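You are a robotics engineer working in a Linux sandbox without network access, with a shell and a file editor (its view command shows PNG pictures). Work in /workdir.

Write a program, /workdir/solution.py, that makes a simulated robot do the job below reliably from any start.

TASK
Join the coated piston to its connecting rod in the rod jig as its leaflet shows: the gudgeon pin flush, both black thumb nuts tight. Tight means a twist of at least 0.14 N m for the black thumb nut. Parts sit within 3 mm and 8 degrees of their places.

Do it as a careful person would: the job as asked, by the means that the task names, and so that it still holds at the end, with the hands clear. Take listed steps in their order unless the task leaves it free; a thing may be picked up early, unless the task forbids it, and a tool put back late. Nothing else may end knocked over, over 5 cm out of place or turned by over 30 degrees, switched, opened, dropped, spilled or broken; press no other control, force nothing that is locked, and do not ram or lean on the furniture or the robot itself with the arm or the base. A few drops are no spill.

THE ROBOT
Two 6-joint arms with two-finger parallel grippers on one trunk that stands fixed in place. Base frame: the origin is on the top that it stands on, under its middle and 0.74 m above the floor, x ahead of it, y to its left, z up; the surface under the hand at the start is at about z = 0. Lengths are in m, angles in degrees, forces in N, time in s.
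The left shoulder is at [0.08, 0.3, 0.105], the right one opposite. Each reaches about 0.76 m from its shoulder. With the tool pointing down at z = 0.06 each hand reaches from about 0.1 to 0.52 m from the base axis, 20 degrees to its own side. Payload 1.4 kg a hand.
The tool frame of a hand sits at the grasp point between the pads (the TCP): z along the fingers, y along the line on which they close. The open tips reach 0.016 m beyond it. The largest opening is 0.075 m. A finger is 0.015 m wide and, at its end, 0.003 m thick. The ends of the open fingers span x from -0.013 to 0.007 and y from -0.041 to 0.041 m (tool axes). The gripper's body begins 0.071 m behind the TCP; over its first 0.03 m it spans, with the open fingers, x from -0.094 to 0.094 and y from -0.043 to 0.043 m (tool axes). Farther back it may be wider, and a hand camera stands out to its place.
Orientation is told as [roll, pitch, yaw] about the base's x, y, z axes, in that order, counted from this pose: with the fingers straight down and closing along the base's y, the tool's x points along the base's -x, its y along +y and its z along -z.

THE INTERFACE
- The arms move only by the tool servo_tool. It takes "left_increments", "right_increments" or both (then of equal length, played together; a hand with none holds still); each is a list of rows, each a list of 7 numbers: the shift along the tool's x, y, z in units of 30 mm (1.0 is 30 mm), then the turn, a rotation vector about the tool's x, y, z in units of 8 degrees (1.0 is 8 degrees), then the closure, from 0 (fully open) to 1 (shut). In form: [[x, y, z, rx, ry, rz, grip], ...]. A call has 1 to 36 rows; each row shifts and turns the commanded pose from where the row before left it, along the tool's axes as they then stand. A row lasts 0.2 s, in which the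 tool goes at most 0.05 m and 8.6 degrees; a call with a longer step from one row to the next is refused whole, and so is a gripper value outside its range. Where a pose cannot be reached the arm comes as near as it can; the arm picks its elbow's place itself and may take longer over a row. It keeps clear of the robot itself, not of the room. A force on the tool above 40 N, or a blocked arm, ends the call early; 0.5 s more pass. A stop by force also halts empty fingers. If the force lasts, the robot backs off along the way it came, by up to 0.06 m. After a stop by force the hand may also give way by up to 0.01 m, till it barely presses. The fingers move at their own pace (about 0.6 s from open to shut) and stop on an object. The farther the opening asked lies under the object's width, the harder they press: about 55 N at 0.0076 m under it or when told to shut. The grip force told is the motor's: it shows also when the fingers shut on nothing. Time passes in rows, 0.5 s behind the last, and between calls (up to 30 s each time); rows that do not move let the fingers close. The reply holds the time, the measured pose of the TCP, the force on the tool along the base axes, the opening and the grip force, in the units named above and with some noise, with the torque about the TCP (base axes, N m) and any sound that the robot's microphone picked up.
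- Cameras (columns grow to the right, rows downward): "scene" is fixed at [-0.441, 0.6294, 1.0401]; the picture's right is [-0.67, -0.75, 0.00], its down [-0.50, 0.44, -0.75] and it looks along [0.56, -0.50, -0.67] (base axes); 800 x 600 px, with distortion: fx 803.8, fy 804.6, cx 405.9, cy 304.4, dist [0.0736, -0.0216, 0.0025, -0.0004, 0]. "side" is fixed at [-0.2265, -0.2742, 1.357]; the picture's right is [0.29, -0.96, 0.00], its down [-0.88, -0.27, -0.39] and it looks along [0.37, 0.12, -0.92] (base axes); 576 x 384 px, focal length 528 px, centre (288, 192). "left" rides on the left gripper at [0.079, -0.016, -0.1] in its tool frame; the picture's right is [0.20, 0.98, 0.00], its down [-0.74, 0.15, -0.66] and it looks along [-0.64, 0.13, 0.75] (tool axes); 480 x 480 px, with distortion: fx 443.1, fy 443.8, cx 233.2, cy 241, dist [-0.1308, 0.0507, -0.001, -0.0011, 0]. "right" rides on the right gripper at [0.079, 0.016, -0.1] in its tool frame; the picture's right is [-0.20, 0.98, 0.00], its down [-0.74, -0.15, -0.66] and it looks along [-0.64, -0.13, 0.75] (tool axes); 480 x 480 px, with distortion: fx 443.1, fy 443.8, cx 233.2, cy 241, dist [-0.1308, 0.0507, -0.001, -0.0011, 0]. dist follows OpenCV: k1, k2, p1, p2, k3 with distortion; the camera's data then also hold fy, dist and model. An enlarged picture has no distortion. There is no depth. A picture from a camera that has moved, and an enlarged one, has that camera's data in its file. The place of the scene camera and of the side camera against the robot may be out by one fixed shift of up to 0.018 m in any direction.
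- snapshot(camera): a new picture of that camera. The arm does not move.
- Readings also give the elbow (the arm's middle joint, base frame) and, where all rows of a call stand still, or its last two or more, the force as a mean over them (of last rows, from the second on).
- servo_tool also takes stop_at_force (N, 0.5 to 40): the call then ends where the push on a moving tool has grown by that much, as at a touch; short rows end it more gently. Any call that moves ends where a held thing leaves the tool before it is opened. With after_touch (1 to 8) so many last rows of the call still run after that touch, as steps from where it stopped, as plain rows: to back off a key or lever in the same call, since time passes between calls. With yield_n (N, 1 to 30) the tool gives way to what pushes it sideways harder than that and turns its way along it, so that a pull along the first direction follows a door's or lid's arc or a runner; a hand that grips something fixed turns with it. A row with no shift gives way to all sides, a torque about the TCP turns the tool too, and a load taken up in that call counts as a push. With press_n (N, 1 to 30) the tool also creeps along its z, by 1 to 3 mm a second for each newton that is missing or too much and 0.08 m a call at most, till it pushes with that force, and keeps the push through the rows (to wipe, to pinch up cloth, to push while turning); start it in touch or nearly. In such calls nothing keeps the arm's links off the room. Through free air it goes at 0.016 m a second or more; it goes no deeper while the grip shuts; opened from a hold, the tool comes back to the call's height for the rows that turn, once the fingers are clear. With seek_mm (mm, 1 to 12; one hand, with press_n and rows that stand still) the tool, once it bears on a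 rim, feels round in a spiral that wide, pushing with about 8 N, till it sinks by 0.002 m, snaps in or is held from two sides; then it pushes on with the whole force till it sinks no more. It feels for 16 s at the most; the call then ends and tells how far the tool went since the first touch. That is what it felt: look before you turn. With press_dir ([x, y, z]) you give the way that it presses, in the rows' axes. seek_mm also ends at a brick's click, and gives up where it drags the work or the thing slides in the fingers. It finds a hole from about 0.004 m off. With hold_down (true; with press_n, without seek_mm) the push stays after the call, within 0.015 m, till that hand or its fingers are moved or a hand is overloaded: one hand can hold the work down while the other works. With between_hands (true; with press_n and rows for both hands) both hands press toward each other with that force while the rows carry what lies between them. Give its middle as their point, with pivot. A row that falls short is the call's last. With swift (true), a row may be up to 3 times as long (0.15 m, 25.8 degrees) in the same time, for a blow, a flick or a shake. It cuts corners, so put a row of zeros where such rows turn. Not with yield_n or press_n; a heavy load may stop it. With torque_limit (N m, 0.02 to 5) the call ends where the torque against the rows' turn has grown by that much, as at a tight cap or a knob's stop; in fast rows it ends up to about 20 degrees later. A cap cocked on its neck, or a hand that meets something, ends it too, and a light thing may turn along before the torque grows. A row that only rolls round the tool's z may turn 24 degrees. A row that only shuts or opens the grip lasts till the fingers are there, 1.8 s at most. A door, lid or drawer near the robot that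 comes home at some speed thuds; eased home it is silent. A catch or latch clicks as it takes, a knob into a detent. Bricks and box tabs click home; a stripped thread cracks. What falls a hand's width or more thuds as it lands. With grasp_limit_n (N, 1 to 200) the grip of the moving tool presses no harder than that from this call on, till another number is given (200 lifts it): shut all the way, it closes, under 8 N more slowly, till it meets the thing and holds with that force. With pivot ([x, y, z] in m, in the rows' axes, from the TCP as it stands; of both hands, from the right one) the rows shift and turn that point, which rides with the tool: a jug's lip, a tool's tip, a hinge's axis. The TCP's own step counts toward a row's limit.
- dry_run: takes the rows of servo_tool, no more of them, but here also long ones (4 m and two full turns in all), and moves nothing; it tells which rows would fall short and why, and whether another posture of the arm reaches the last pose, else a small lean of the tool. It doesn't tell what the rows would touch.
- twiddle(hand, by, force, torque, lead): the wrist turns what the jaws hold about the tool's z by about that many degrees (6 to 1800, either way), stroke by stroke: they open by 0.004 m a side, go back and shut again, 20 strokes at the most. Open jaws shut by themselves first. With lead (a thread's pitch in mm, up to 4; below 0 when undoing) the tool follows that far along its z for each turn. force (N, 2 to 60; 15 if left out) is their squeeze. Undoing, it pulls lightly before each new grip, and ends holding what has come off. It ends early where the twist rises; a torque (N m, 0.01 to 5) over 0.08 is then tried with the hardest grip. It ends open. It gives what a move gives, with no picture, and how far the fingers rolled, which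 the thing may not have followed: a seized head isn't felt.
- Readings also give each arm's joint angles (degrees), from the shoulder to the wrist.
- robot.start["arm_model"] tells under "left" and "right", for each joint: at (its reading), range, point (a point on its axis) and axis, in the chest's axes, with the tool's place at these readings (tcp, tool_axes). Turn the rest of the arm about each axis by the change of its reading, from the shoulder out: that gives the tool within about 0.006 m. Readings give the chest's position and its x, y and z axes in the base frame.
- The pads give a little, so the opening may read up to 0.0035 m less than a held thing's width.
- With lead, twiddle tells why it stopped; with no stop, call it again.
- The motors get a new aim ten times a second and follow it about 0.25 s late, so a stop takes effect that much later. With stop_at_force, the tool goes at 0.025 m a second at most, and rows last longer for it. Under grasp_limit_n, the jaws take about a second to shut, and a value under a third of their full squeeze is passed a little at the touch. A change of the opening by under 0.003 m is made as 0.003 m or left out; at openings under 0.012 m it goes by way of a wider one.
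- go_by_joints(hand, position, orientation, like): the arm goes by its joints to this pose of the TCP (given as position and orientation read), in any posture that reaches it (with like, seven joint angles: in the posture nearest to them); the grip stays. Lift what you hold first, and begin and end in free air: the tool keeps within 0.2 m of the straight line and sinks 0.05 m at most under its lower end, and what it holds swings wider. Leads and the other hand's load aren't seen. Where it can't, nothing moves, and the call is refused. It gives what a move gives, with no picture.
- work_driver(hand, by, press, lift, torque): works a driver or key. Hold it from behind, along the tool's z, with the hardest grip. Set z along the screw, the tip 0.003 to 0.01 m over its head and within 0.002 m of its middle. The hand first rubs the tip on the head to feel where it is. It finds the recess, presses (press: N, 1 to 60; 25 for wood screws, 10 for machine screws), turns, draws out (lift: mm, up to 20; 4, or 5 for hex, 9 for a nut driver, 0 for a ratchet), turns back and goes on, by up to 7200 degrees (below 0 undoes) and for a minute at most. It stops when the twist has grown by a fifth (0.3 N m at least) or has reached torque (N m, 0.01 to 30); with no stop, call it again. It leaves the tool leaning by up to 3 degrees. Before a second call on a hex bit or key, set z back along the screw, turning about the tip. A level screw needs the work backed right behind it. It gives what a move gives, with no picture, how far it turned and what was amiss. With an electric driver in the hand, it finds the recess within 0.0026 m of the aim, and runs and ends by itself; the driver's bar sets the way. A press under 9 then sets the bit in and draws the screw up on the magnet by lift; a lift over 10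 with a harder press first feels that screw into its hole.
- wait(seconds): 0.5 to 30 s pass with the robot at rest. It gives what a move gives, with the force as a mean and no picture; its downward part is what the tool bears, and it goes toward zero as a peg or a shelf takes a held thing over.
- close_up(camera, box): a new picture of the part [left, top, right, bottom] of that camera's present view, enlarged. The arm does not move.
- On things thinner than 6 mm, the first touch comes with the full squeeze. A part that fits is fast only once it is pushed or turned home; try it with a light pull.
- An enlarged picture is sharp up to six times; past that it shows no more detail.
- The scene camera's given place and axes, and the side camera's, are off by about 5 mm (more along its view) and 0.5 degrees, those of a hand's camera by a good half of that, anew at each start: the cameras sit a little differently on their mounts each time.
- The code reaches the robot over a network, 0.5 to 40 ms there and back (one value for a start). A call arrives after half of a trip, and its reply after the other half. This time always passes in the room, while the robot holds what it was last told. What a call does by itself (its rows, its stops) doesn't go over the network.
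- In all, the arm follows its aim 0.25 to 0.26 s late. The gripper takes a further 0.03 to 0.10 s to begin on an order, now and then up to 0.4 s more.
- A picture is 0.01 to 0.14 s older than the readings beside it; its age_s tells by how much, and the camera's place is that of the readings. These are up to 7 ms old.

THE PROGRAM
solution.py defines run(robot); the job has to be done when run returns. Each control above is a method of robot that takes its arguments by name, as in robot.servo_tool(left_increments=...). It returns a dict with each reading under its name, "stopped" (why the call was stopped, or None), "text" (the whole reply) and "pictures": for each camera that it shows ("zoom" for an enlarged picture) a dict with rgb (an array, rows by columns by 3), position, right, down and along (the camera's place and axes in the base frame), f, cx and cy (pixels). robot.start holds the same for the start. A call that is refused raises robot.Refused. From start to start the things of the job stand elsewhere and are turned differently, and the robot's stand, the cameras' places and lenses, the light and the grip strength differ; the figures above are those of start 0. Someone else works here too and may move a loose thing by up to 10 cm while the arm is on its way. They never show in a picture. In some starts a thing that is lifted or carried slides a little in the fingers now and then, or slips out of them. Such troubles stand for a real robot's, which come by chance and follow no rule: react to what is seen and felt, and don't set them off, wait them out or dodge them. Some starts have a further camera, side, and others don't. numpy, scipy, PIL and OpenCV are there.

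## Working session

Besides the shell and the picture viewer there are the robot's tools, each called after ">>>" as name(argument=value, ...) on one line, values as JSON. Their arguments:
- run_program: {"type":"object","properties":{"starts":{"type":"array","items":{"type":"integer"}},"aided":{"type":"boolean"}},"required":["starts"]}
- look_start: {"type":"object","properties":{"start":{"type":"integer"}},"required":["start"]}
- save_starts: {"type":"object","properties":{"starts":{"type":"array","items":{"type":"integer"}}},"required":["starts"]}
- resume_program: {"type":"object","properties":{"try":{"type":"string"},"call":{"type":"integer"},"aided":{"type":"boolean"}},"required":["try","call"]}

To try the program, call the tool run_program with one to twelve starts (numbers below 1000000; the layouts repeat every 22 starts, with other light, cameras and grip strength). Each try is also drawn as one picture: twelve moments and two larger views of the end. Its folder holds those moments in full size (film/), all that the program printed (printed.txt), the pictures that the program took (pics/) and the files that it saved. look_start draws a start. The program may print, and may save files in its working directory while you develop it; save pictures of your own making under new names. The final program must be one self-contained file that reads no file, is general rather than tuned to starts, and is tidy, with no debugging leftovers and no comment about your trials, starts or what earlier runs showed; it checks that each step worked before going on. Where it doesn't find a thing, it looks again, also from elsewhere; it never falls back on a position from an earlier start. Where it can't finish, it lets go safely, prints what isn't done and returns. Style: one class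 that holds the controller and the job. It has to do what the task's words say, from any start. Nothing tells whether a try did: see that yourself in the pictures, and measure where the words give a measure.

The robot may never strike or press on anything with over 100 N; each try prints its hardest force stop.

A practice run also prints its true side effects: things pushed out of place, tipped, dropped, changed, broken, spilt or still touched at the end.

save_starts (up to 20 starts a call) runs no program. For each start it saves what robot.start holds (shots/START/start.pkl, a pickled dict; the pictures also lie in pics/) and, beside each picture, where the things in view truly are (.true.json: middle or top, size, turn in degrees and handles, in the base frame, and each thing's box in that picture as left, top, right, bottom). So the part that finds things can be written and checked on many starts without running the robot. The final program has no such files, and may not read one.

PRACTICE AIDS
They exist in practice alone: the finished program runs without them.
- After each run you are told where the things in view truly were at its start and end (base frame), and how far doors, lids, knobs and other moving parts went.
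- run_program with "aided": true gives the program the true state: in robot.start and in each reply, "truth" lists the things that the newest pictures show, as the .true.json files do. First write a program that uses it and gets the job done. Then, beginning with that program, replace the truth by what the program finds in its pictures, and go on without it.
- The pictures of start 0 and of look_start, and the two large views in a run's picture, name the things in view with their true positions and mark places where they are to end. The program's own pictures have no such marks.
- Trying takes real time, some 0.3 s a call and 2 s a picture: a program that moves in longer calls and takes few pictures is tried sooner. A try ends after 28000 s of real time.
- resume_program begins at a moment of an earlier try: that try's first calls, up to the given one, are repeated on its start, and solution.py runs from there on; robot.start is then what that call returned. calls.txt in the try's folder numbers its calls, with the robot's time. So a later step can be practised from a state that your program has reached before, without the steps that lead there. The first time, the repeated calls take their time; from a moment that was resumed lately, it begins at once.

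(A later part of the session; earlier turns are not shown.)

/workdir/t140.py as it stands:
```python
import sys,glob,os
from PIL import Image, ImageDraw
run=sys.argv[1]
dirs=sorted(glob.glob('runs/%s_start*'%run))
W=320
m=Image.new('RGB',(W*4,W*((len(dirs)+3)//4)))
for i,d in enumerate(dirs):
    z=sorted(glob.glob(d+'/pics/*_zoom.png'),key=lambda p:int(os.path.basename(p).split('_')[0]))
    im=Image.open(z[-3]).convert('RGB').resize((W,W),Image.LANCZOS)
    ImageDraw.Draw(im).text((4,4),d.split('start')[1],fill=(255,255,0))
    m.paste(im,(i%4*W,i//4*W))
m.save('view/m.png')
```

>>> run_program(starts=[463221,523352,452290,704139,466305,277408,704827,692297,264928,93181,380360,43973])

```text
start 463221: the program ran to its end; ended at 2405 s after 1622 calls; force stops 0; side effects: none; picture: runs/049_start463221/film.png
truly, at the start (base frame, m): 
truly, at the end (base frame, m): crown guard middle [0.295, -0.06, 0.016], turned -6.0 degrees; coated piston middle [0.295, -0.06, 0.034], turned 180.0 degrees; connecting rod middle [0.295, -0.06, 0.086], turned -179.0 degrees; gudgeon pin middle [0.295, -0.06, 0.04], turned 0.0 degrees; bearing shell middle [0.294, -0.061, 0.103], turned 1.0 degrees; shell keeper middle [0.294, -0.06, 0.112], turned 1.0 degrees; bearing shell middle [0.294, -0.06, 0.123], turned -179.0 degrees; rod cap middle [0.294, -0.06, 0.125], turned -180.0 degrees; black thumb nut middle [0.266, -0.06, 0.139], turned 179.0 degrees; black thumb nut middle [0.322, -0.06, 0.14], turned -89.0 degrees; wide bright piston middle [0.277, 0.335, 0.023], turned 10.0 degrees; steel piston pin middle [0.272, -0.53, 0.167], turned 0.0 degrees; steel piston pin middle [0.346, -0.53, 0.167], turned 0.0 degrees; narrow bright piston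 middle [0.195, 0.335, 0.02], turned -20.0 degrees; ribbed parts rest middle [0.215, -0.26, 0.005], turned -90.0 degrees; narrow bright piston middle [0.277, 0.43, 0.02], turned -130.0 degrees
At the cup: the cup is not where it was.
The piston is on its rod: the pin is flush and both nuts are tight.
cpu 438

start 523352: the program ran to its end; ended at 2374 s after 1618 calls; force stops 0; side effects: none; picture: runs/049_start523352/film.png
truly, at the start (base frame, m): 
truly, at the end (base frame, m): crown guard middle [0.345, -0.21, 0.016], turned -36.0 degrees; coated piston middle [0.345, -0.21, 0.034], turned 0.0 degrees; connecting rod middle [0.345, -0.21, 0.086], turned -179.0 degrees; gudgeon pin middle [0.345, -0.21, 0.04], turned 0.0 degrees; bearing shell middle [0.346, -0.21, 0.103], turned 1.0 degrees; shell keeper middle [0.346, -0.211, 0.112], turned 1.0 degrees; bearing shell middle [0.346, -0.21, 0.123], turned -179.0 degrees; rod cap middle [0.345, -0.21, 0.125], turned -180.0 degrees; black thumb nut middle [0.374, -0.21, 0.139], turned -119.0 degrees; black thumb nut middle [0.318, -0.21, 0.14], turned 46.0 degrees; narrow bright piston middle [0.327, 0.28, 0.02], turned -130.0 degrees; wide bright piston middle [0.245, 0.28, 0.023], turned -65.0 degrees; wide bright piston middle [0.327, 0.185, 0.023], turned 10.0 degrees; narrow bright piston middle [0.245, 0.185, 0.02], turned -20.0 degrees; ribbed parts rest middle [0.26, -0.421, 0.005], turned -93.0 degrees; marking pallet middle [0.345, 0.46, 0.045], turned -90.0 degrees
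At the near nut: the nut is not where it was.
The piston is on its rod: the pin is flush and both nuts are tight.
cpu 341

start 452290: the program ran to its end; ended at 2764 s after 1912 calls; force stops 0; side effects: none; picture: runs/049_start452290/film.png
truly, at the start (base frame, m): 
truly, at the end (base frame, m): crown guard middle [0.345, -0.11, 0.016], turned -24.0 degrees; coated piston middle [0.345, -0.11, 0.034], turned 0.0 degrees; connecting rod middle [0.345, -0.11, 0.086], turned 180.0 degrees; gudgeon pin middle [0.345, -0.11, 0.04], turned 180.0 degrees; bearing shell middle [0.344, -0.11, 0.103], turned 180.0 degrees; shell keeper middle [0.344, -0.111, 0.112], turned 0.0 degrees; bearing shell middle [0.344, -0.11, 0.123], turned 180.0 degrees; rod cap middle [0.344, -0.11, 0.125], turned -1.0 degrees; black thumb nut middle [0.316, -0.11, 0.139], turned -91.0 degrees; black thumb nut middle [0.372, -0.11, 0.14], turned -146.0 degrees; wide bright piston middle [0.327, 0.285, 0.023], turned 10.0 degrees; narrow bright piston middle [0.245, 0.285, 0.02], turned -20.0 degrees; narrow bright piston middle [0.327, 0.38, 0.02], turned -130.0 degrees; wide bright piston middle [0.245, 0.38, 0.023], turned -65.0 degrees; ribbed parts rest middle [0.265, -0.31, 0.005], turned -90.0 degrees; steel piston pin middle [0.322, -0.58, 0.167], turned 0.0 degrees
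At the gudgeon pin: the gudgeon pin did not go home.
The piston is on its rod: the pin is flush and both nuts are tight.
cpu 531

start 704139: the program ran to its end; ended at 2347 s after 1507 calls; force stops 0; side effects: none; picture: runs/049_start704139/film.png
truly, at the start (base frame, m): 
truly, at the end (base frame, m): crown guard middle [0.295, -0.06, 0.016], turned -159.0 degrees; coated piston middle [0.295, -0.06, 0.034], turned -180.0 degrees; connecting rod middle [0.295, -0.06, 0.086], turned -180.0 degrees; gudgeon pin middle [0.296, -0.06, 0.04], turned -180.0 degrees; bearing shell middle [0.294, -0.061, 0.103], turned 0.0 degrees; shell keeper middle [0.294, -0.061, 0.112], turned -180.0 degrees; bearing shell middle [0.293, -0.06, 0.123], turned -180.0 degrees; rod cap middle [0.293, -0.06, 0.125], turned -180.0 degrees; black thumb nut middle [0.322, -0.06, 0.14], turned 29.0 degrees; black thumb nut middle [0.266, -0.061, 0.139], turned 29.0 degrees; wide bright piston middle [0.277, 0.335, 0.023], turned 10.0 degrees; steel piston pin middle [0.346, -0.53, 0.167], turned 0.0 degrees; steel piston pin middle [0.272, -0.53, 0.167], turned 0.0 degrees; narrow bright piston middle [0.277, 0.43, 0.02], turned -130.0 degrees; ribbed parts rest middle [0.215, -0.26, 0.005], turned -90.0 degrees; mask plate middle [0.407, 0.372, 0.013], turned -90.0 degrees
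At the piston: the piston is not where it was.
At the gudgeon pin: the gudgeon pin has jammed.
The piston is on its rod: the pin is flush and both nuts are tight.
cpu 420

start 466305: the program ran to its end; ended at 2176 s after 1462 calls; force stops 0; side effects: none; picture: runs/049_start466305/film.png
truly, at the start (base frame, m): 
truly, at the end (base frame, m): crown guard middle [0.345, -0.21, 0.016], turned -157.0 degrees; coated piston middle [0.345, -0.21, 0.034], turned -1.0 degrees; connecting rod middle [0.345, -0.21, 0.086], turned 179.0 degrees; gudgeon pin middle [0.345, -0.21, 0.04], turned 180.0 degrees; bearing shell middle [0.346, -0.21, 0.103], turned 179.0 degrees; shell keeper middle [0.346, -0.211, 0.112], turned 179.0 degrees; bearing shell middle [0.346, -0.21, 0.123], turned -1.0 degrees; rod cap middle [0.345, -0.21, 0.125], turned 179.0 degrees; black thumb nut middle [0.318, -0.21, 0.14], turned 130.0 degrees; black thumb nut middle [0.374, -0.21, 0.139], turned -34.0 degrees; wide bright piston middle [0.245, 0.28, 0.023], turned -65.0 degrees; narrow bright piston middle [0.327, 0.28, 0.02], turned -130.0 degrees; wide bright piston middle [0.327, 0.185, 0.023], turned 10.0 degrees; narrow bright piston middle [0.245, 0.185, 0.02], turned -20.0 degrees; ribbed parts rest middle [0.265, -0.41, 0.005], turned -90.0 degrees; marking pallet middle [0.345, 0.46, 0.045], turned -90.0 degrees
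At the near nut: the nut is not where it was.
The piston is on its rod: the pin is flush and both nuts are tight.
cpu 321

start 277408: the program ran to its end; ended at 2140 s after 1471 calls; force stops 0; side effects: none; picture: runs/049_start277408/film.png
truly, at the start (base frame, m): 
truly, at the end (base frame, m): crown guard middle [0.295, -0.06, 0.016], turned -167.0 degrees; coated piston middle [0.296, -0.06, 0.034], turned -1.0 degrees; connecting rod middle [0.295, -0.061, 0.086], turned -180.0 degrees; gudgeon pin middle [0.295, -0.06, 0.04], turned -1.0 degrees; bearing shell middle [0.294, -0.061, 0.103], turned 0.0 degrees; shell keeper middle [0.294, -0.061, 0.112], turned -180.0 degrees; bearing shell middle [0.294, -0.061, 0.123], turned 179.0 degrees; rod cap middle [0.294, -0.061, 0.125], turned 179.0 degrees; black thumb nut middle [0.266, -0.061, 0.139], turned 8.0 degrees; black thumb nut middle [0.322, -0.061, 0.14], turned 151.0 degrees; wide bright piston middle [0.277, 0.335, 0.023], turned 10.0 degrees; steel piston pin middle [0.346, -0.53, 0.167], turned 0.0 degrees; steel piston pin middle [0.272, -0.53, 0.167], turned 0.0 degrees; narrow bright piston middle [0.195, 0.335, 0.02], turned -20.0 degrees; narrow bright piston middle [0.277, 0.43, 0.02], turned -130.0 degrees; grey pin tray middle [0.29, -0.55, 0.143], turned 0.0 degrees
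The piston is on its rod: the pin is flush and both nuts are tight.
cpu 329

start 704827: the program ran to its end; ended at 2518 s after 1639 calls; force stops 0; side effects: none; picture: runs/049_start704827/film.png
truly, at the start (base frame, m): 
truly, at the end (base frame, m): crown guard middle [0.295, -0.06, 0.016], turned 124.0 degrees; coated piston middle [0.294, -0.06, 0.034], turned -1.0 degrees; connecting rod middle [0.295, -0.06, 0.086], turned -179.0 degrees; gudgeon pin middle [0.295, -0.06, 0.04], turned 179.0 degrees; bearing shell middle [0.295, -0.06, 0.103], turned 1.0 degrees; shell keeper middle [0.295, -0.06, 0.112], turned 1.0 degrees; bearing shell middle [0.295, -0.06, 0.123], turned -179.0 degrees; rod cap middle [0.294, -0.06, 0.125], turned 1.0 degrees; black thumb nut middle [0.323, -0.06, 0.14], turned 120.0 degrees; black thumb nut middle [0.267, -0.06, 0.14], turned 5.0 degrees; wide bright piston middle [0.277, 0.335, 0.023], turned 10.0 degrees; steel piston pin middle [0.272, -0.53, 0.167], turned 0.0 degrees; steel piston pin middle [0.346, -0.53, 0.167], turned 0.0 degrees; narrow bright piston middle [0.195, 0.335, 0.02], turned -20.0 degrees; ribbed parts rest middle [0.215, -0.26, 0.005], turned -90.0 degrees; grey pin tray middle [0.29, -0.55, 0.143], turned 0.0 degrees
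At the piston: the piston is not in the hand.
At the piston: the piston is not in the hand.
At the rod: the rod is not in the hand.
The piston is on its rod: the pin is flush and both nuts are tight.
cpu 387

start 692297: the program ran to its end; ended at 2163 s after 1475 calls; force stops 0; side effects: none; picture: runs/049_start692297/film.png
truly, at the start (base frame, m): 
truly, at the end (base frame, m): crown guard middle [0.295, -0.06, 0.016], turned -127.0 degrees; coated piston middle [0.296, -0.06, 0.034], turned 0.0 degrees; connecting rod middle [0.295, -0.061, 0.086], turned 180.0 degrees; gudgeon pin middle [0.296, -0.06, 0.04], turned 0.0 degrees; bearing shell middle [0.294, -0.061, 0.103], turned 0.0 degrees; shell keeper middle [0.294, -0.062, 0.112], turned 180.0 degrees; bearing shell middle [0.294, -0.061, 0.123], turned -180.0 degrees; rod cap middle [0.293, -0.061, 0.125], turned 180.0 degrees; black thumb nut middle [0.321, -0.061, 0.14], turned -163.0 degrees; black thumb nut middle [0.265, -0.061, 0.139], turned -5.0 degrees; wide bright piston middle [0.277, 0.335, 0.023], turned 10.0 degrees; steel piston pin middle [0.272, -0.53, 0.167], turned 0.0 degrees; steel piston pin middle [0.346, -0.53, 0.167], turned 0.0 degrees; narrow bright piston middle [0.195, 0.335, 0.02], turned -20.0 degrees; narrow bright piston middle [0.277, 0.43, 0.02], turned -130.0 degrees; mask plate middle [0.407, 0.372, 0.013], turned -90.0 degrees
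The piston is on its rod: the pin is flush and both nuts are tight.
cpu 332

start 264928: the program ran to its end; ended at 2186 s after 1481 calls; force stops 0; side effects: none; picture: runs/049_start264928/film.png
truly, at the start (base frame, m): 
truly, at the end (base frame, m): crown guard middle [0.295, -0.06, 0.016], turned -96.0 degrees; coated piston middle [0.295, -0.06, 0.034], turned -1.0 degrees; connecting rod middle [0.295, -0.06, 0.086], turned 179.0 degrees; gudgeon pin middle [0.295, -0.06, 0.04], turned -1.0 degrees; bearing shell middle [0.294, -0.06, 0.103], turned -1.0 degrees; shell keeper middle [0.294, -0.06, 0.112], turned -1.0 degrees; bearing shell middle [0.294, -0.06, 0.123], turned 180.0 degrees; rod cap middle [0.294, -0.06, 0.125], turned -1.0 degrees; black thumb nut middle [0.322, -0.06, 0.14], turned -157.0 degrees; black thumb nut middle [0.266, -0.06, 0.139], turned 148.0 degrees; wide bright piston middle [0.277, 0.335, 0.023], turned 10.0 degrees; steel piston pin middle [0.272, -0.53, 0.167], turned 0.0 degrees; steel piston pin middle [0.346, -0.53, 0.167], turned 0.0 degrees; narrow bright piston middle [0.277, 0.43, 0.02], turned -130.0 degrees; ribbed parts rest middle [0.215, -0.26, 0.005], turned -90.0 degrees; grey pin tray middle [0.29, -0.55, 0.143], turned 0.0 degrees
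At the rod: the hand was held up on its way to the rod.
The piston is on its rod: the pin is flush and both nuts are tight.
cpu 327

start 93181: the program ran to its end; ended at 2515 s after 1687 calls; force stops 0; side effects: none; picture: runs/049_start93181/film.png
truly, at the start (base frame, m): 
truly, at the end (base frame, m): crown guard middle [0.295, -0.06, 0.016], turned 106.0 degrees; coated piston middle [0.296, -0.06, 0.034], turned -1.0 degrees; connecting rod middle [0.295, -0.06, 0.086], turned -179.0 degrees; gudgeon pin middle [0.296, -0.06, 0.04], turned 180.0 degrees; bearing shell middle [0.294, -0.06, 0.103], turned 1.0 degrees; shell keeper middle [0.294, -0.06, 0.112], turned 1.0 degrees; bearing shell middle [0.294, -0.06, 0.123], turned 0.0 degrees; rod cap middle [0.294, -0.061, 0.125], turned -180.0 degrees; black thumb nut middle [0.266, -0.06, 0.139], turned -95.0 degrees; black thumb nut middle [0.322, -0.06, 0.14], turned -15.0 degrees; wide bright piston middle [0.277, 0.335, 0.023], turned 10.0 degrees; steel piston pin middle [0.272, -0.53, 0.167], turned 0.0 degrees; steel piston pin middle [0.346, -0.53, 0.167], turned 0.0 degrees; narrow bright piston middle [0.195, 0.335, 0.02], turned -20.0 degrees; narrow bright piston middle [0.277, 0.43, 0.02], turned -130.0 degrees; ribbed parts rest middle [0.215, -0.26, 0.005], turned -90.0 degrees
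At the piston: the piston is not where it was.
At the gudgeon pin: the pin is not in the hand.
At the gudgeon pin: the hand was held up on its way to the pin.
The piston is on its rod: the pin is flush and both nuts are tight.
cpu 480

start 380360: the program ran to its end; ended at 2146 s after 1422 calls; force stops 0; side effects: none; picture: runs/049_start380360/film.png
truly, at the start (base frame, m): 
truly, at the end (base frame, m): crown guard middle [0.345, -0.21, 0.016], turned -120.0 degrees; coated piston middle [0.345, -0.21, 0.034], turned 0.0 degrees; connecting rod middle [0.345, -0.21, 0.086], turned -179.0 degrees; gudgeon pin middle [0.344, -0.21, 0.04], turned 0.0 degrees; bearing shell middle [0.346, -0.21, 0.103], turned 1.0 degrees; shell keeper middle [0.346, -0.211, 0.112], turned -179.0 degrees; bearing shell middle [0.346, -0.21, 0.123], turned -179.0 degrees; rod cap middle [0.346, -0.21, 0.125], turned -179.0 degrees; black thumb nut middle [0.318, -0.21, 0.14], turned -7.0 degrees; black thumb nut middle [0.374, -0.21, 0.139], turned 14.0 degrees; wide bright piston middle [0.245, 0.28, 0.023], turned -65.0 degrees; narrow bright piston middle [0.327, 0.28, 0.02], turned -130.0 degrees; wide bright piston middle [0.327, 0.185, 0.023], turned 10.0 degrees; narrow bright piston middle [0.245, 0.185, 0.02], turned -20.0 degrees; ribbed parts rest middle [0.265, -0.41, 0.005], turned -90.0 degrees; marking pallet middle [0.345, 0.46, 0.045], turned -90.0 degrees
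The piston is on its rod: the pin is flush and both nuts are tight.
cpu 346

start 43973: the program ran to its end; ended at 2166 s after 1436 calls; force stops 0; side effects: none; picture: runs/049_start43973/film.png
truly, at the start (base frame, m): 
truly, at the end (base frame, m): crown guard middle [0.295, -0.06, 0.016], turned -93.0 degrees; coated piston middle [0.295, -0.061, 0.034], turned 179.0 degrees; connecting rod middle [0.296, -0.06, 0.086], turned 180.0 degrees; gudgeon pin middle [0.296, -0.06, 0.04], turned -1.0 degrees; bearing shell middle [0.296, -0.061, 0.103], turned 180.0 degrees; shell keeper middle [0.296, -0.061, 0.112], turned 180.0 degrees; bearing shell middle [0.295, -0.061, 0.123], turned 180.0 degrees; rod cap middle [0.295, -0.061, 0.125], turned -1.0 degrees; black thumb nut middle [0.324, -0.06, 0.139], turned -108.0 degrees; black thumb nut middle [0.268, -0.06, 0.14], turned -5.0 degrees; wide bright piston middle [0.277, 0.335, 0.023], turned 10.0 degrees; steel piston pin middle [0.346, -0.53, 0.167], turned 0.0 degrees; steel piston pin middle [0.272, -0.53, 0.167], turned 0.0 degrees; narrow bright piston middle [0.195, 0.335, 0.02], turned -20.0 degrees; ribbed parts rest middle [0.215, -0.26, 0.005], turned -90.0 degrees; grey pin tray middle [0.29, -0.55, 0.143], turned 0.0 degrees
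The piston is on its rod: the pin is flush and both nuts are tight.
cpu 333
```

```bash
cd /workdir; grep -c "spun" runs/049_*/log.txt; grep "spun.*True" runs/049_*/log.txt; python t140.py 49; grep -n "TROUBLE" runs/049_*/log.txt
```

```text
runs/049_start264928/log.txt:2
runs/049_start277408/log.txt:2
runs/049_start380360/log.txt:2
runs/049_start43973/log.txt:2
runs/049_start452290/log.txt:2
runs/049_start463221/log.txt:4
runs/049_start466305/log.txt:2
runs/049_start523352/log.txt:2
runs/049_start692297/log.txt:4
runs/049_start704139/log.txt:4
runs/049_start704827/log.txt:6
runs/049_start93181/log.txt:2
runs/049_start264928/log.txt:132:TROUBLE the hand was held up on its way to the rod
runs/049_start452290/log.txt:337:TROUBLE the gudgeon pin did not go home
runs/049_start463221/log.txt:19:TROUBLE the cup is not where it was
runs/049_start466305/log.txt:620:TROUBLE the nut is not where it was
runs/049_start523352/log.txt:636:TROUBLE the nut is not where it was
runs/049_start704139/log.txt:66:TROUBLE the piston is not where it was
runs/049_start704139/log.txt:304:TROUBLE the gudgeon pin has jammed
runs/049_start704827/log.txt:81:TROUBLE the piston is not in the hand
runs/049_start704827/log.txt:101:TROUBLE the piston is not in the hand
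runs/049_start704827/log.txt:197:TROUBLE the rod is not in the hand
runs/049_start93181/log.txt:71:TROUBLE the piston is not where it was
runs/049_start93181/log.txt:254:TROUBLE the pin is not in the hand
runs/049_start93181/log.txt:285:TROUBLE the hand was held up on its way to the pinTraceback (most recent call last):
    fh = fp.fileno()
         ^^^^^^^^^
AttributeError: '_idat' object has no attribute 'fileno'

During handling of the above exception, another exception occurred:

Traceback (most recent call last):
  File "/workdir/t140.py", line 12, in <module>
    m.save('view/m.png')
    ~~~~~~^^^^^^^^^^^^^^
ValueError: cannot write empty image
```

View /workdir/view/m.png

```bash
cd /workdir; cat t140.py; python t140.py 049
```

```text
import sys,glob,os
from PIL import Image, ImageDraw
run=sys.argv[1]
dirs=sorted(glob.glob('runs/%s_start*'%run))
W=320
m=Image.new('RGB',(W*4,W*((len(dirs)+3)//4)))
for i,d in enumerate(dirs):
    z=sorted(glob.glob(d+'/pics/*_zoom.png'),key=lambda p:int(os.path.basename(p).split('_')[0]))
    im=Image.open(z[-3]).convert('RGB').resize((W,W),Image.LANCZOS)
    ImageDraw.Draw(im).text((4,4),d.split('start')[1],fill=(255,255,0))
    m.paste(im,(i%4*W,i//4*W))
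m.save('view/m.png')
```

View /workdir/view/m.png

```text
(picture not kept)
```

```bash
cd /workdir; sed -n 295,375p runs/049_start452290/log.txt | cut -c1-190; echo ======; sed -n 270,330p runs/049_start704139/log.txt | cut -c1-190
```

```text
  #183 r [ 0.08 -35.01  0.78 |-0.38 -0.23  0.47]  jig 65/770 0.5 cup 63/91 0.3 pis 44/271 0.5 rod 61/107 4.9 pin 72/170 0.3
  #184 l [ 0.19 -35.09  0.79 |-0.38 -0.22  0.26]  jig 73/387 0.1 cup 74/135 0.2 pis 65/789 0.4 rod 56/563 0.1
  settle True 4 4.1 -> [-0.39  0.95 -0.59 |-0.42 -0.10 -0.35] F [0.2, 0.2, -1.9]
  #185 r [ 0.22 -31.72  0.32 | 0.46  0.13  0.59]  jig 67/769 0.4 cup 62/94 0.6 pis 44/234 0.3 rod 62/105 0.7 pin 73/165 0.4
  #186 l [ 0.30 -32.05  0.41 | 0.46  0.12  0.39]  jig 72/410 0.2 cup 75/156 0.3 pis 65/819 0.4 rod 56/550 0.3
  settle False 2 4.0 -> [-0.86  3.91 -0.28 | 0.35  0.14  0.78] F [-2.1, -2.8, -1.0]
  SHOVE [ 0.42 -0.04 -0.18 -0.81  1.56 -0.  ] left [-0.35  4.17 -0.57 | 0.35  0.07  0.78] F [-0.4, -0.8, -0.7]
  settle True 6 1.7 -> [-0.25  0.70 -0.21 |-0.28 -0.36 -0.04] F [1.0, -0.4, -1.5]
  #187 r [ 0.57 -34.13  0.60 | 0.45  0.38  0.02]  jig 65/792 0.3 cup 64/96 0.9 pis 42/255 0.4 rod 60/108 0.8 pin 73/164 0.6
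  #188 l [ 0.73 -34.30  0.61 | 0.39  0.48 -0.30]  jig 74/393 0.3 cup 73/142 0.7 pis 45/811 1.7 rod 56/560 1.0
  settle True 4 4.1 -> [-0.43  1.47 -0.63 | 0.42  0.15 -0.06] F [1.3, -1.5, -1.2]
  #189 r [ 0.37 -31.71  0.56 |-0.42 -0.18 -0.47]  jig 66/740 0.3 cup 63/99 0.3 pis 44/248 0.4 rod 61/114 3.2 pin 72/168 0.3
  #190 l [ 0.44 -31.83  0.58 |-0.50 -0.12 -0.41]  jig 71/413 0.1 cup 74/156 0.5 pis 45/859 0.2 rod 56/549 1.0
  settle False 1 4.1 -> [-0.86  4.31 -0.53 | 0.44  0.13  0.48] F [-0.1, -0.2, 1.2]
  SHOVE [ 0.83 -0.07 -0.36 -1.59  3.11 -0.01] left [ 0.03  3.44 -0.80 | 0.31 -0.00  0.54] F [-0.9, -1.5, -1.2]
  settle True 3 2.1 -> [-0.36 -0.06  0.01 |-0.01 -0.06  0.23] F [0.2, 0.8, -2.8]
  #191 r [ 0.53 -33.25  0.93 | 0.04 -0.01 -1.58]  jig 67/772 0.3 cup 64/96 0.1 pis 42/249 0.8 rod 60/110 0.5 pin 72/170 0.1
  #192 l [ 0.44 -33.40  0.96 |-0.02 -0.02 -1.68]  jig 72/402 0.1 cup 75/150 0.2 pis 45/827 0.5 rod 56/554 0.6
  settle True 2 4.1 -> [-0.37  1.69  0.03 |-0.17  0.60  0.09] F [-1.5, -0.6, -1.0]
  #193 r [ 1.16 -31.46  1.00 | 0.16 -0.60 -1.43]  jig 66/737 0.5 cup 67/102 0.4 pis 42/242 0.9 rod 59/121 2.2 pin 71/168 0.1
  #194 l [ 1.11 -31.34  0.95 | 0.15 -0.49 -1.49]  jig 70/417 0.1 cup 75/167 0.3 pis 42/933 4.0 rod 56/558 0.8
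  settle False 8 4.3 -> [-1.29  2.18 -0.72 |-1.00  0.32 -0.10] F [-0.3, -2.0, -1.2]
  #195 r [ 1.14 -29.86  0.76 | 0.96 -0.41  0.19]  jig 68/733 0.5 cup 61/110 0.6 pis 46/186 0.4 rod 62/116 0.7 pin 69/167 0.5
  #196 l [ 1.05 -30.19  0.88 | 0.89 -0.47  1.58]  jig 68/420 0.1 cup 71/181 0.6 pis 42/974 1.4 rod 55/560 0.5
  settle False 3 4.3 -> [-1.14  5.86 -0.60 | 0.36  0.29  0.81] F [-2.9, -3.7, 0.3]
  SHOVE [ 1.26 -0.11 -0.53 -2.33  4.65 -0.03] left [-0.37  5.51 -0.84 | 0.33  0.15  0.88] F [-0.8, -5.1, 0.9]
  settle False 8 2.4 -> [-1.78  0.34 -1.53 | 0.31 -0.06  0.51] F [1.0, -0.1, -2.4]
  #197 r [ 1.00 -31.84  0.41 |-0.27  0.07 -0.37]  jig 66/784 0.5 cup 67/105 0.4 !pis 41/218 0.4 rod 63/114 0.5 pin 71/169 0.1
  #198 l [ 0.58 -30.79  0.21 |-0.20 -0.03 -0.16]  jig 71/423 0.6 cup 75/171 0.4 pis 63/877 5.4 rod 56/551 0.5
  settle False 1 4.4 -> [-1.86  4.01 -1.09 | 0.06 -0.09  0.19] F [-1.4, -1.1, -0.8]
  SHOVE [ 1.67 -0.14 -0.7  -3.07  6.19 -0.02] left [-1.11  3.26 -1.33 |-0.02 -0.17  0.27] F [-0.2, -2.6, -0.5]
  settle False 8 2.7 -> [-0.29 -0.78 -1.12 |-0.26 -0.27  0.19] F [1.2, 0.9, -0.8]
  #199 r [ 0.78 -31.19  0.41 | 0.47  0.45  0.16]  jig 64/801 0.2 cup 66/100 0.5 pis 43/263 0.6 rod 66/113 1.4 pin 73/170 0.2
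  #200 l [ 0.65 -31.32  0.46 | 0.52  0.37 -0.22]  jig 71/410 0.2 cup 72/168 0.3 pis 64/875 0.4 rod 56/555 0.5
  settle False 8 4.2 -> [-0.16  2.04 -0.78 |-0.81 -0.78 -0.14] F [-1.8, -3.7, 1.0]
  #201 r [ 0.82 -29.91  0.16 | 1.45  0.74  0.13]  jig 65/774 0.7 cup 62/100 0.1 pis 43/254 0.4 rod 65/111 0.4 pin 71/161 0.6
  #202 l [ 0.92 -30.21  0.23 | 1.42  0.76  0.32]  jig 71/431 0.2 cup 73/188 0.5 pis 64/895 0.5 rod 56/550 0.7
  settle False 1 4.2 -> [-1.32  4.45 -0.21 |-1.04 -0.75  0.11] F [-0.3, -6.2, 2.3]
  SHOVE [ 2.1  -0.17 -0.87 -3.8   7.7  -0.03] left [ 0.28  5.43  0.06 |-0.62 -0.82  1.44] F [-0.2, -4.1, -1.1]
  settle False 8 1.8 -> [-0.03  1.81  0.36 | 0.13 -0.33  0.23] F [-0.2, 0.7, -2.5]
  #203 r [-1.63 -32.21  0.58 | 0.09  0.28  0.16]  jig 67/810 1.2 cup 51/99 1.1 !pis 40/279 1.0 rod 64/106 3.9 pin 71/164 0.4
  #204 l [-1.67 -32.22  0.58 | 0.09  0.26  0.15]  jig 68/420 0.3 cup 53/188 6.5 !pis 34/843 1.7 rod 56/551 0.8
TROUBLE the gudgeon pin did not go home
REGROUP gudgeon pin
  #205 r [-43.00 -65.53 16.85 |23.35 46.09 -49.50]  jig 52/815 1.2 pin 74/182 0.6
  settle True 4 1.9 -> [-0.89 -1.00 -0.55 |-0.32 -0.55  0.05] F [0.9, -0.3, -0.6]
  grip right 22.0 -> 22.0 0.1
  #206 r [-46.45 -64.54 -23.79 |22.80 47.11 -49.75]  jig 54/553 1.7 pin 66/227 2.7
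  ident pin True 0.5 #208 score 0.53 shown 1.00 colour 0.55 around 0.01 [ 283.15 -151.39   10.41]
regrouped; missing []
 open_up pin right 13.0 room 2.0 19s
PICK pin gudgeon pin left 14.3 at [ 283.45 -151.65   16.57] tilts [42, 50] tcp [ -8.07 -16.14   6.77] z [ 0.75 -0.17 -0.63] x [ 0.13  0.98 -0.11] way [-0. -1. -0.] cpu 272
  grip left 26.0 -> 27.3 0.1
  #209 l [-84.61 -93.83 -23.45 |-13.38  4.16 128.38]  jig 74/354 2.6 pin 70/184 3.8
  settle True 3 4.3 -> [ 0.12 -0.05 -0.10 |-0.62  0.13 -0.02] F [0.4, 0.4, 0.7]
  #210 l [-84.55 -94.14 -23.64 |-12.71  3.77 128.55]  jig 69/389 2.5 pin 69/179 1.1
  settle True 7 4.5 -> [ 0.20 -0.44 -0.64 | 0.33  0.27  0.03] F [-0.6, 0.3, -0.4]
  #211 l [-84.61 -94.21 -23.65 |-11.90  3.63 128.45]  jig 74/488 1.2 pin 68/157 0.9
  settle True 6 1.1 -> [-0.01  0.18  0.16 |-0.00  0.46 -0.06] F [-1.4, 1.8, 0.2]
  settle True 0 0.3 -> [-0.02  0.18  0.16 |-0.00  0.46 -0.06] F [-1.4, 1.8, 0.2]
  grip left 0.0 -> 15.2 38.4
  #212 l [-46.44 -63.96 12.89 | 5.66  9.11 -50.33]  jig 68/417 2.0 pin 76/133 3.0
  #213 l [-4.34 -66.41  0.99 |-0.49  0.87 -1.10]  jig 79/159 0.6 pin 72/175 1.0
  bearings #214 r True  jig 59/301 4.0 
 watcher True az -88 el 47 d 368
  #215 l [-4.34 -66.99  1.64 |-0.57  1.04 -1.14]  jig 81/155 0.0 pin 71/187 0.6
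  bearings #217 r True  jig 56/338 0.5 AFTER jig 55/374 1.2 cup 59/106 4.9 !pis 41/652 4.9 !rod 38/55 3.9
  #218 r [-3.07 -67.74  1.08 |-0.77  0.98 -1.74]  jig 56/385 1.4 cup 60/101 0.6 !pis 40/659 5.7 !rod 40/74 1.8 pin 69/77 2.1
  settle True 2 3.4 -> [-0.14 -0.54 -0.53 | 0.35  1.17  0.40] F [-1.9, 8.0, -2.2]
  #219 l [ 0.31 -67.00  0.55 |-0.39 -1.15 -0.37]  jig 80/166 0.4 pin 72/181 0.7
  bearings #221 r True  jig 56/317 0.9 AFTER jig 57/417 1.3 cup 48/108 0.1 !pis 41/626 4.7 !rod 40/67 2.8
  #222 r [ 0.64 -67.11  0.39 |-0.72 -1.08 -0.60]  jig 57/419 2.6 cup 48/103 0.3 !pis 41/642 5.7 !rod 38/38 1.9 pin 67/89 2.5
  #223 l [ 1.48 -53.57 -8.43 | 1.73 -0.17  0.50]  jig 79/193 0.5 pin 70/57 2.6
  bearings #225 r True  jig 57/310 0.4 AFTER jig 57/439 0.7 cup 43/66 1.8 !pis 35/577 4.7 !rod 33/50 2.6
  #226 r [ 1.66 -53.75 -8.63 | 1.66 -0.14  0.52]  jig 59/439 2.6 cup 50/73 0.4 !pis 35/607 5.5 !rod 37/52 4.7 pin 49/103 3.4
  settle True 7 8.9 -> [-0.26  0.62 -0.07 |-0.87 -0.68 -0.48] F [-0.1, -0.6, -0.3]
  #227 l [ 0.24 -53.48  0.43 | 0.91  0.63  0.51]  jig 78/173 0.1 pin 72/57 0.7
  #228 r [ 0.22 -53.23  0.61 | 0.48  0.54 -0.03]  jig 58/469 0.4 cup 53/35 2.3 !pis 36/525 5.5 rod 43/100 1.9 pin* 44/147 6.3
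 watcher False az -88 el 47 d 370
  #229 l [ 0.22 -53.18  0.50 | 0.48  0.55  0.02]  jig 78/172 8.7 pin 71/58 0.6
  bearings #231 r True  jig 57/304 0.4 AFTER jig 58/469 0.2 cup 60/36 0.6 !pis 35/497 2.5 !rod 41/98 1.0
======
  bearings #176 l True  jig 61/513 4.6 
 watcher True az 53 el 37 d 301
  #177 r [ 0.49 53.32  0.02 |-0.59 -0.75 -0.10]  jig 45/357 0.1
  #178 l [ 0.43 53.57 -0.19 |-0.38 -0.55 -0.17]  jig 55/561 0.7 cup 61/182 1.7 pis 58/425 0.5 rod 61/93 1.4 pin 60/168 5.3
 thread piston 48.20000000000001
  settle True 15 3.9 -> [ 0.22 -0.79  0.04 | 0.03  0.73  0.27] F [0.3, 1.6, -1.2]
  #179 r [-0.62 50.98 -0.07 |-0.06 -0.71 -0.17]  jig 44/348 0.5
  #180 l [-0.79 50.80 -0.02 | 0.07 -0.70 -0.06]  jig 58/580 0.8 cup 62/189 1.9 pis 62/435 0.3 rod 63/107 1.4 pin 58/178 0.4
  settle True 1 1.4 -> [ 0.01 -0.44 -0.18 | 0.09  0.97  0.18] F [-0.4, -1.0, -0.7]
  #181 r [-0.05 50.23  0.36 |-0.11 -0.98 -0.16]  jig 43/348 0.1
  #182 l [-0.15 50.19  0.39 |-0.06 -0.98  0.07]  jig 58/586 0.4 cup 61/195 1.3 pis 62/455 0.2 rod 66/114 0.8 pin 56/186 1.2
  settle True 2 4.4 -> [ 0.05 -0.57  0.26 | 0.71  1.43  0.22] F [-0.2, 0.2, -1.2]
  #183 r [-0.17 46.17 -0.49 |-0.78 -1.41 -0.12]  jig 42/376 0.4
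  #184 l [-0.56 46.22 -0.59 |-0.57 -1.30  1.01]  jig 62/603 0.2 cup 63/196 0.7 pis 63/468 0.7 rod 62/150 1.1 pin 56/183 1.4
 through
  settle True 2 4.2 -> [-0.08 -1.30  0.06 | 0.57  2.16  0.14] F [-0.1, -1.0, -2.9]
  #185 r [-0.07 43.77  0.01 |-0.56 -2.11 -0.04]  !jig 40/390 0.3
  #186 l [ 0.08 43.95  0.05 |-0.56 -2.12 -0.56]  jig 63/582 0.5 cup 60/199 0.9 pis 62/491 0.5 rod 65/171 1.2 pin 54/153 2.3
  settle True 1 4.2 -> [-0.11 -0.77  0.56 | 0.99  1.58  0.81] F [0.4, -0.6, -3.1]
  #187 r [-0.75 40.56 -0.94 |-1.12 -1.47 -0.63]  !jig 41/457 1.3 rod 57/87 1.9
  #188 l [-0.75 40.60 -0.86 |-1.20 -1.34  0.19]  jig 63/557 0.2 cup 63/199 1.1 pis 63/496 0.4 rod 62/188 1.0 pin 51/155 2.4
  settle True 1 4.3 -> [ 0.14  0.14  0.28 | 1.19  1.35  0.19] F [-0.5, -0.4, -2.1]
  #189 r [ 0.51 37.55 -0.01 |-1.22 -1.34  0.15]  jig 43/537 1.7 rod 45/237 1.7
  #190 l [ 0.41 37.38  0.22 |-1.28 -1.28  0.28]  jig 61/542 0.1 cup 62/201 1.0 pis 64/518 0.2 rod 64/209 0.4 pin 54/135 1.3
  settle True 1 4.1 -> [ 0.36 -0.22 -0.01 | 1.02  1.23  0.38] F [-1.0, -2.2, -3.4]
  #191 r [-0.51 33.33 -0.11 |-1.14 -1.13 -0.13]  jig 47/552 0.6 pis 74/90 1.9 rod 49/323 1.5
  #192 l [-0.43 33.30 -0.14 |-1.22 -0.97 -0.38]  jig 61/537 0.2 cup 61/197 0.8 pis 66/532 0.4 rod 63/237 1.0 pin 47/146 2.3
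  settle True 2 4.1 -> [-0.15 -0.71  0.59 | 0.77 -0.27  0.94] F [-0.9, 2.4, -1.8]
  #193 r [ 0.18 30.10 -0.28 |-0.70  0.27 -1.01]  jig 45/543 0.4 pis 71/141 0.7 rod 47/389 1.1
  #194 l [ 0.16 29.57 -0.14 |-0.60  0.23 -0.93]  jig 62/527 0.2 cup 66/193 3.0 pis 66/544 0.3 rod 63/260 1.0 pin 45/157 4.1
  settle False 1 4.0 -> [-0.42 -3.55  0.59 | 0.72 -0.76  0.54] F [-1.5, 0.6, -1.5]
  SHOVE [-0.32  0.08  0.42  2.   -0.76  0.02] left [ 0.50  0.84  0.26 | 0.07 -0.14  0.33] F [0.6, 2.9, 0.1]
  #195 r [-0.43 25.77 -0.18 | 0.12  0.06  0.16]  jig 43/554 0.8 pis 60/235 2.4 rod 50/401 1.4
  #196 l [-4.37 26.24 -0.31 |-2.26  0.35 -3.38]  jig 65/493 0.7 cup 60/196 4.8 pis 64/604 1.4 rod 62/280 1.8 pin* 57/71 10.9
TROUBLE the gudgeon pin has jammed
REGROUP gudgeon pin
  #197 r   pin 67/193 3.8
  settle True 1 4.2 -> [ 0.39 -0.65 -0.26 | 0.01  0.47 -0.05] F [-0.9, 0.2, -1.7]
  grip right 22.0 -> 22.1 0.2
  #198 r   pin* 47/181 3.0
  ident pin True 0.5 #200 score 0.50 shown 1.00 colour 0.61 around 0.00 [ 334.19 -238.52    1.08]
regrouped; missing []
 open_up pin right 12.8 room 2.0 19s
PICK pin gudgeon pin right 16.8 at [ 332.07 -236.87    8.86] tilts [3, 29] tcp [-5.35 18.    9.27] z [ 0.5   0.   -0.87] x [ 0. -1. -0.] way [0. 1. 0.] cpu 223
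  grip right 26.0 -> 26.1 0.1
  #201 r   pin* 45/224 9.0
  settle True 0 1.1 -> [-0.87  0.46 -0.47 |-0.12  0.18  0.25] F [-1.8, -0.2, -1.2]
  #202 r   pin 45/215 3.7
  settle True 1 3.2 -> [ 0.03 -0.08  0.05 |-0.04 -0.60  0.03] F [-0.4, 1.1, -1.1]
  #203 r   pin 53/220 2.8
  settle True 3 1.2 -> [ 0.19 -0.28 -0.16 | 0.26 -0.24  0.30] F [-0.5, 0.5, -0.1]
  settle True 0 0.4 -> [ 0.18 -0.29 -0.16 | 0.26 -0.24  0.30] F [-0.5, 0.5, -0.1]
  grip right 0.0 -> 15.1 37.7
  #204 r   pin 65/197 4.6
  #205 r [ 1.29 60.73 -4.23 |-1.86  0.62 -0.73]  jig 66/193 2.4 pin 61/57 2.0
  bearings #206 l True  jig 66/349 7.5 
 watcher True az 68 el 31 d 359
  #207 r [ 1.22 60.82 -3.21 |-1.98  0.65 -0.96]  jig 65/178 0.3 pin 63/62 1.4
  #208 l [ 3.51 62.20 -6.14 |-0.10  0.29 -0.07]  jig 60/483 2.5 cup 55/187 1.9 pis 64/443 2.3 rod 60/136 1.7 pin 62/154 6.9
  settle True 2 7.1 -> [-0.40  0.04  0.13 | 0.45 -1.87 -0.12] F [0.5, 0.1, -1.3]
  #209 r [ 0.12 63.10  0.23 |-0.93  1.83  0.13]  jig 73/305 0.4 pin 59/122 2.3
```

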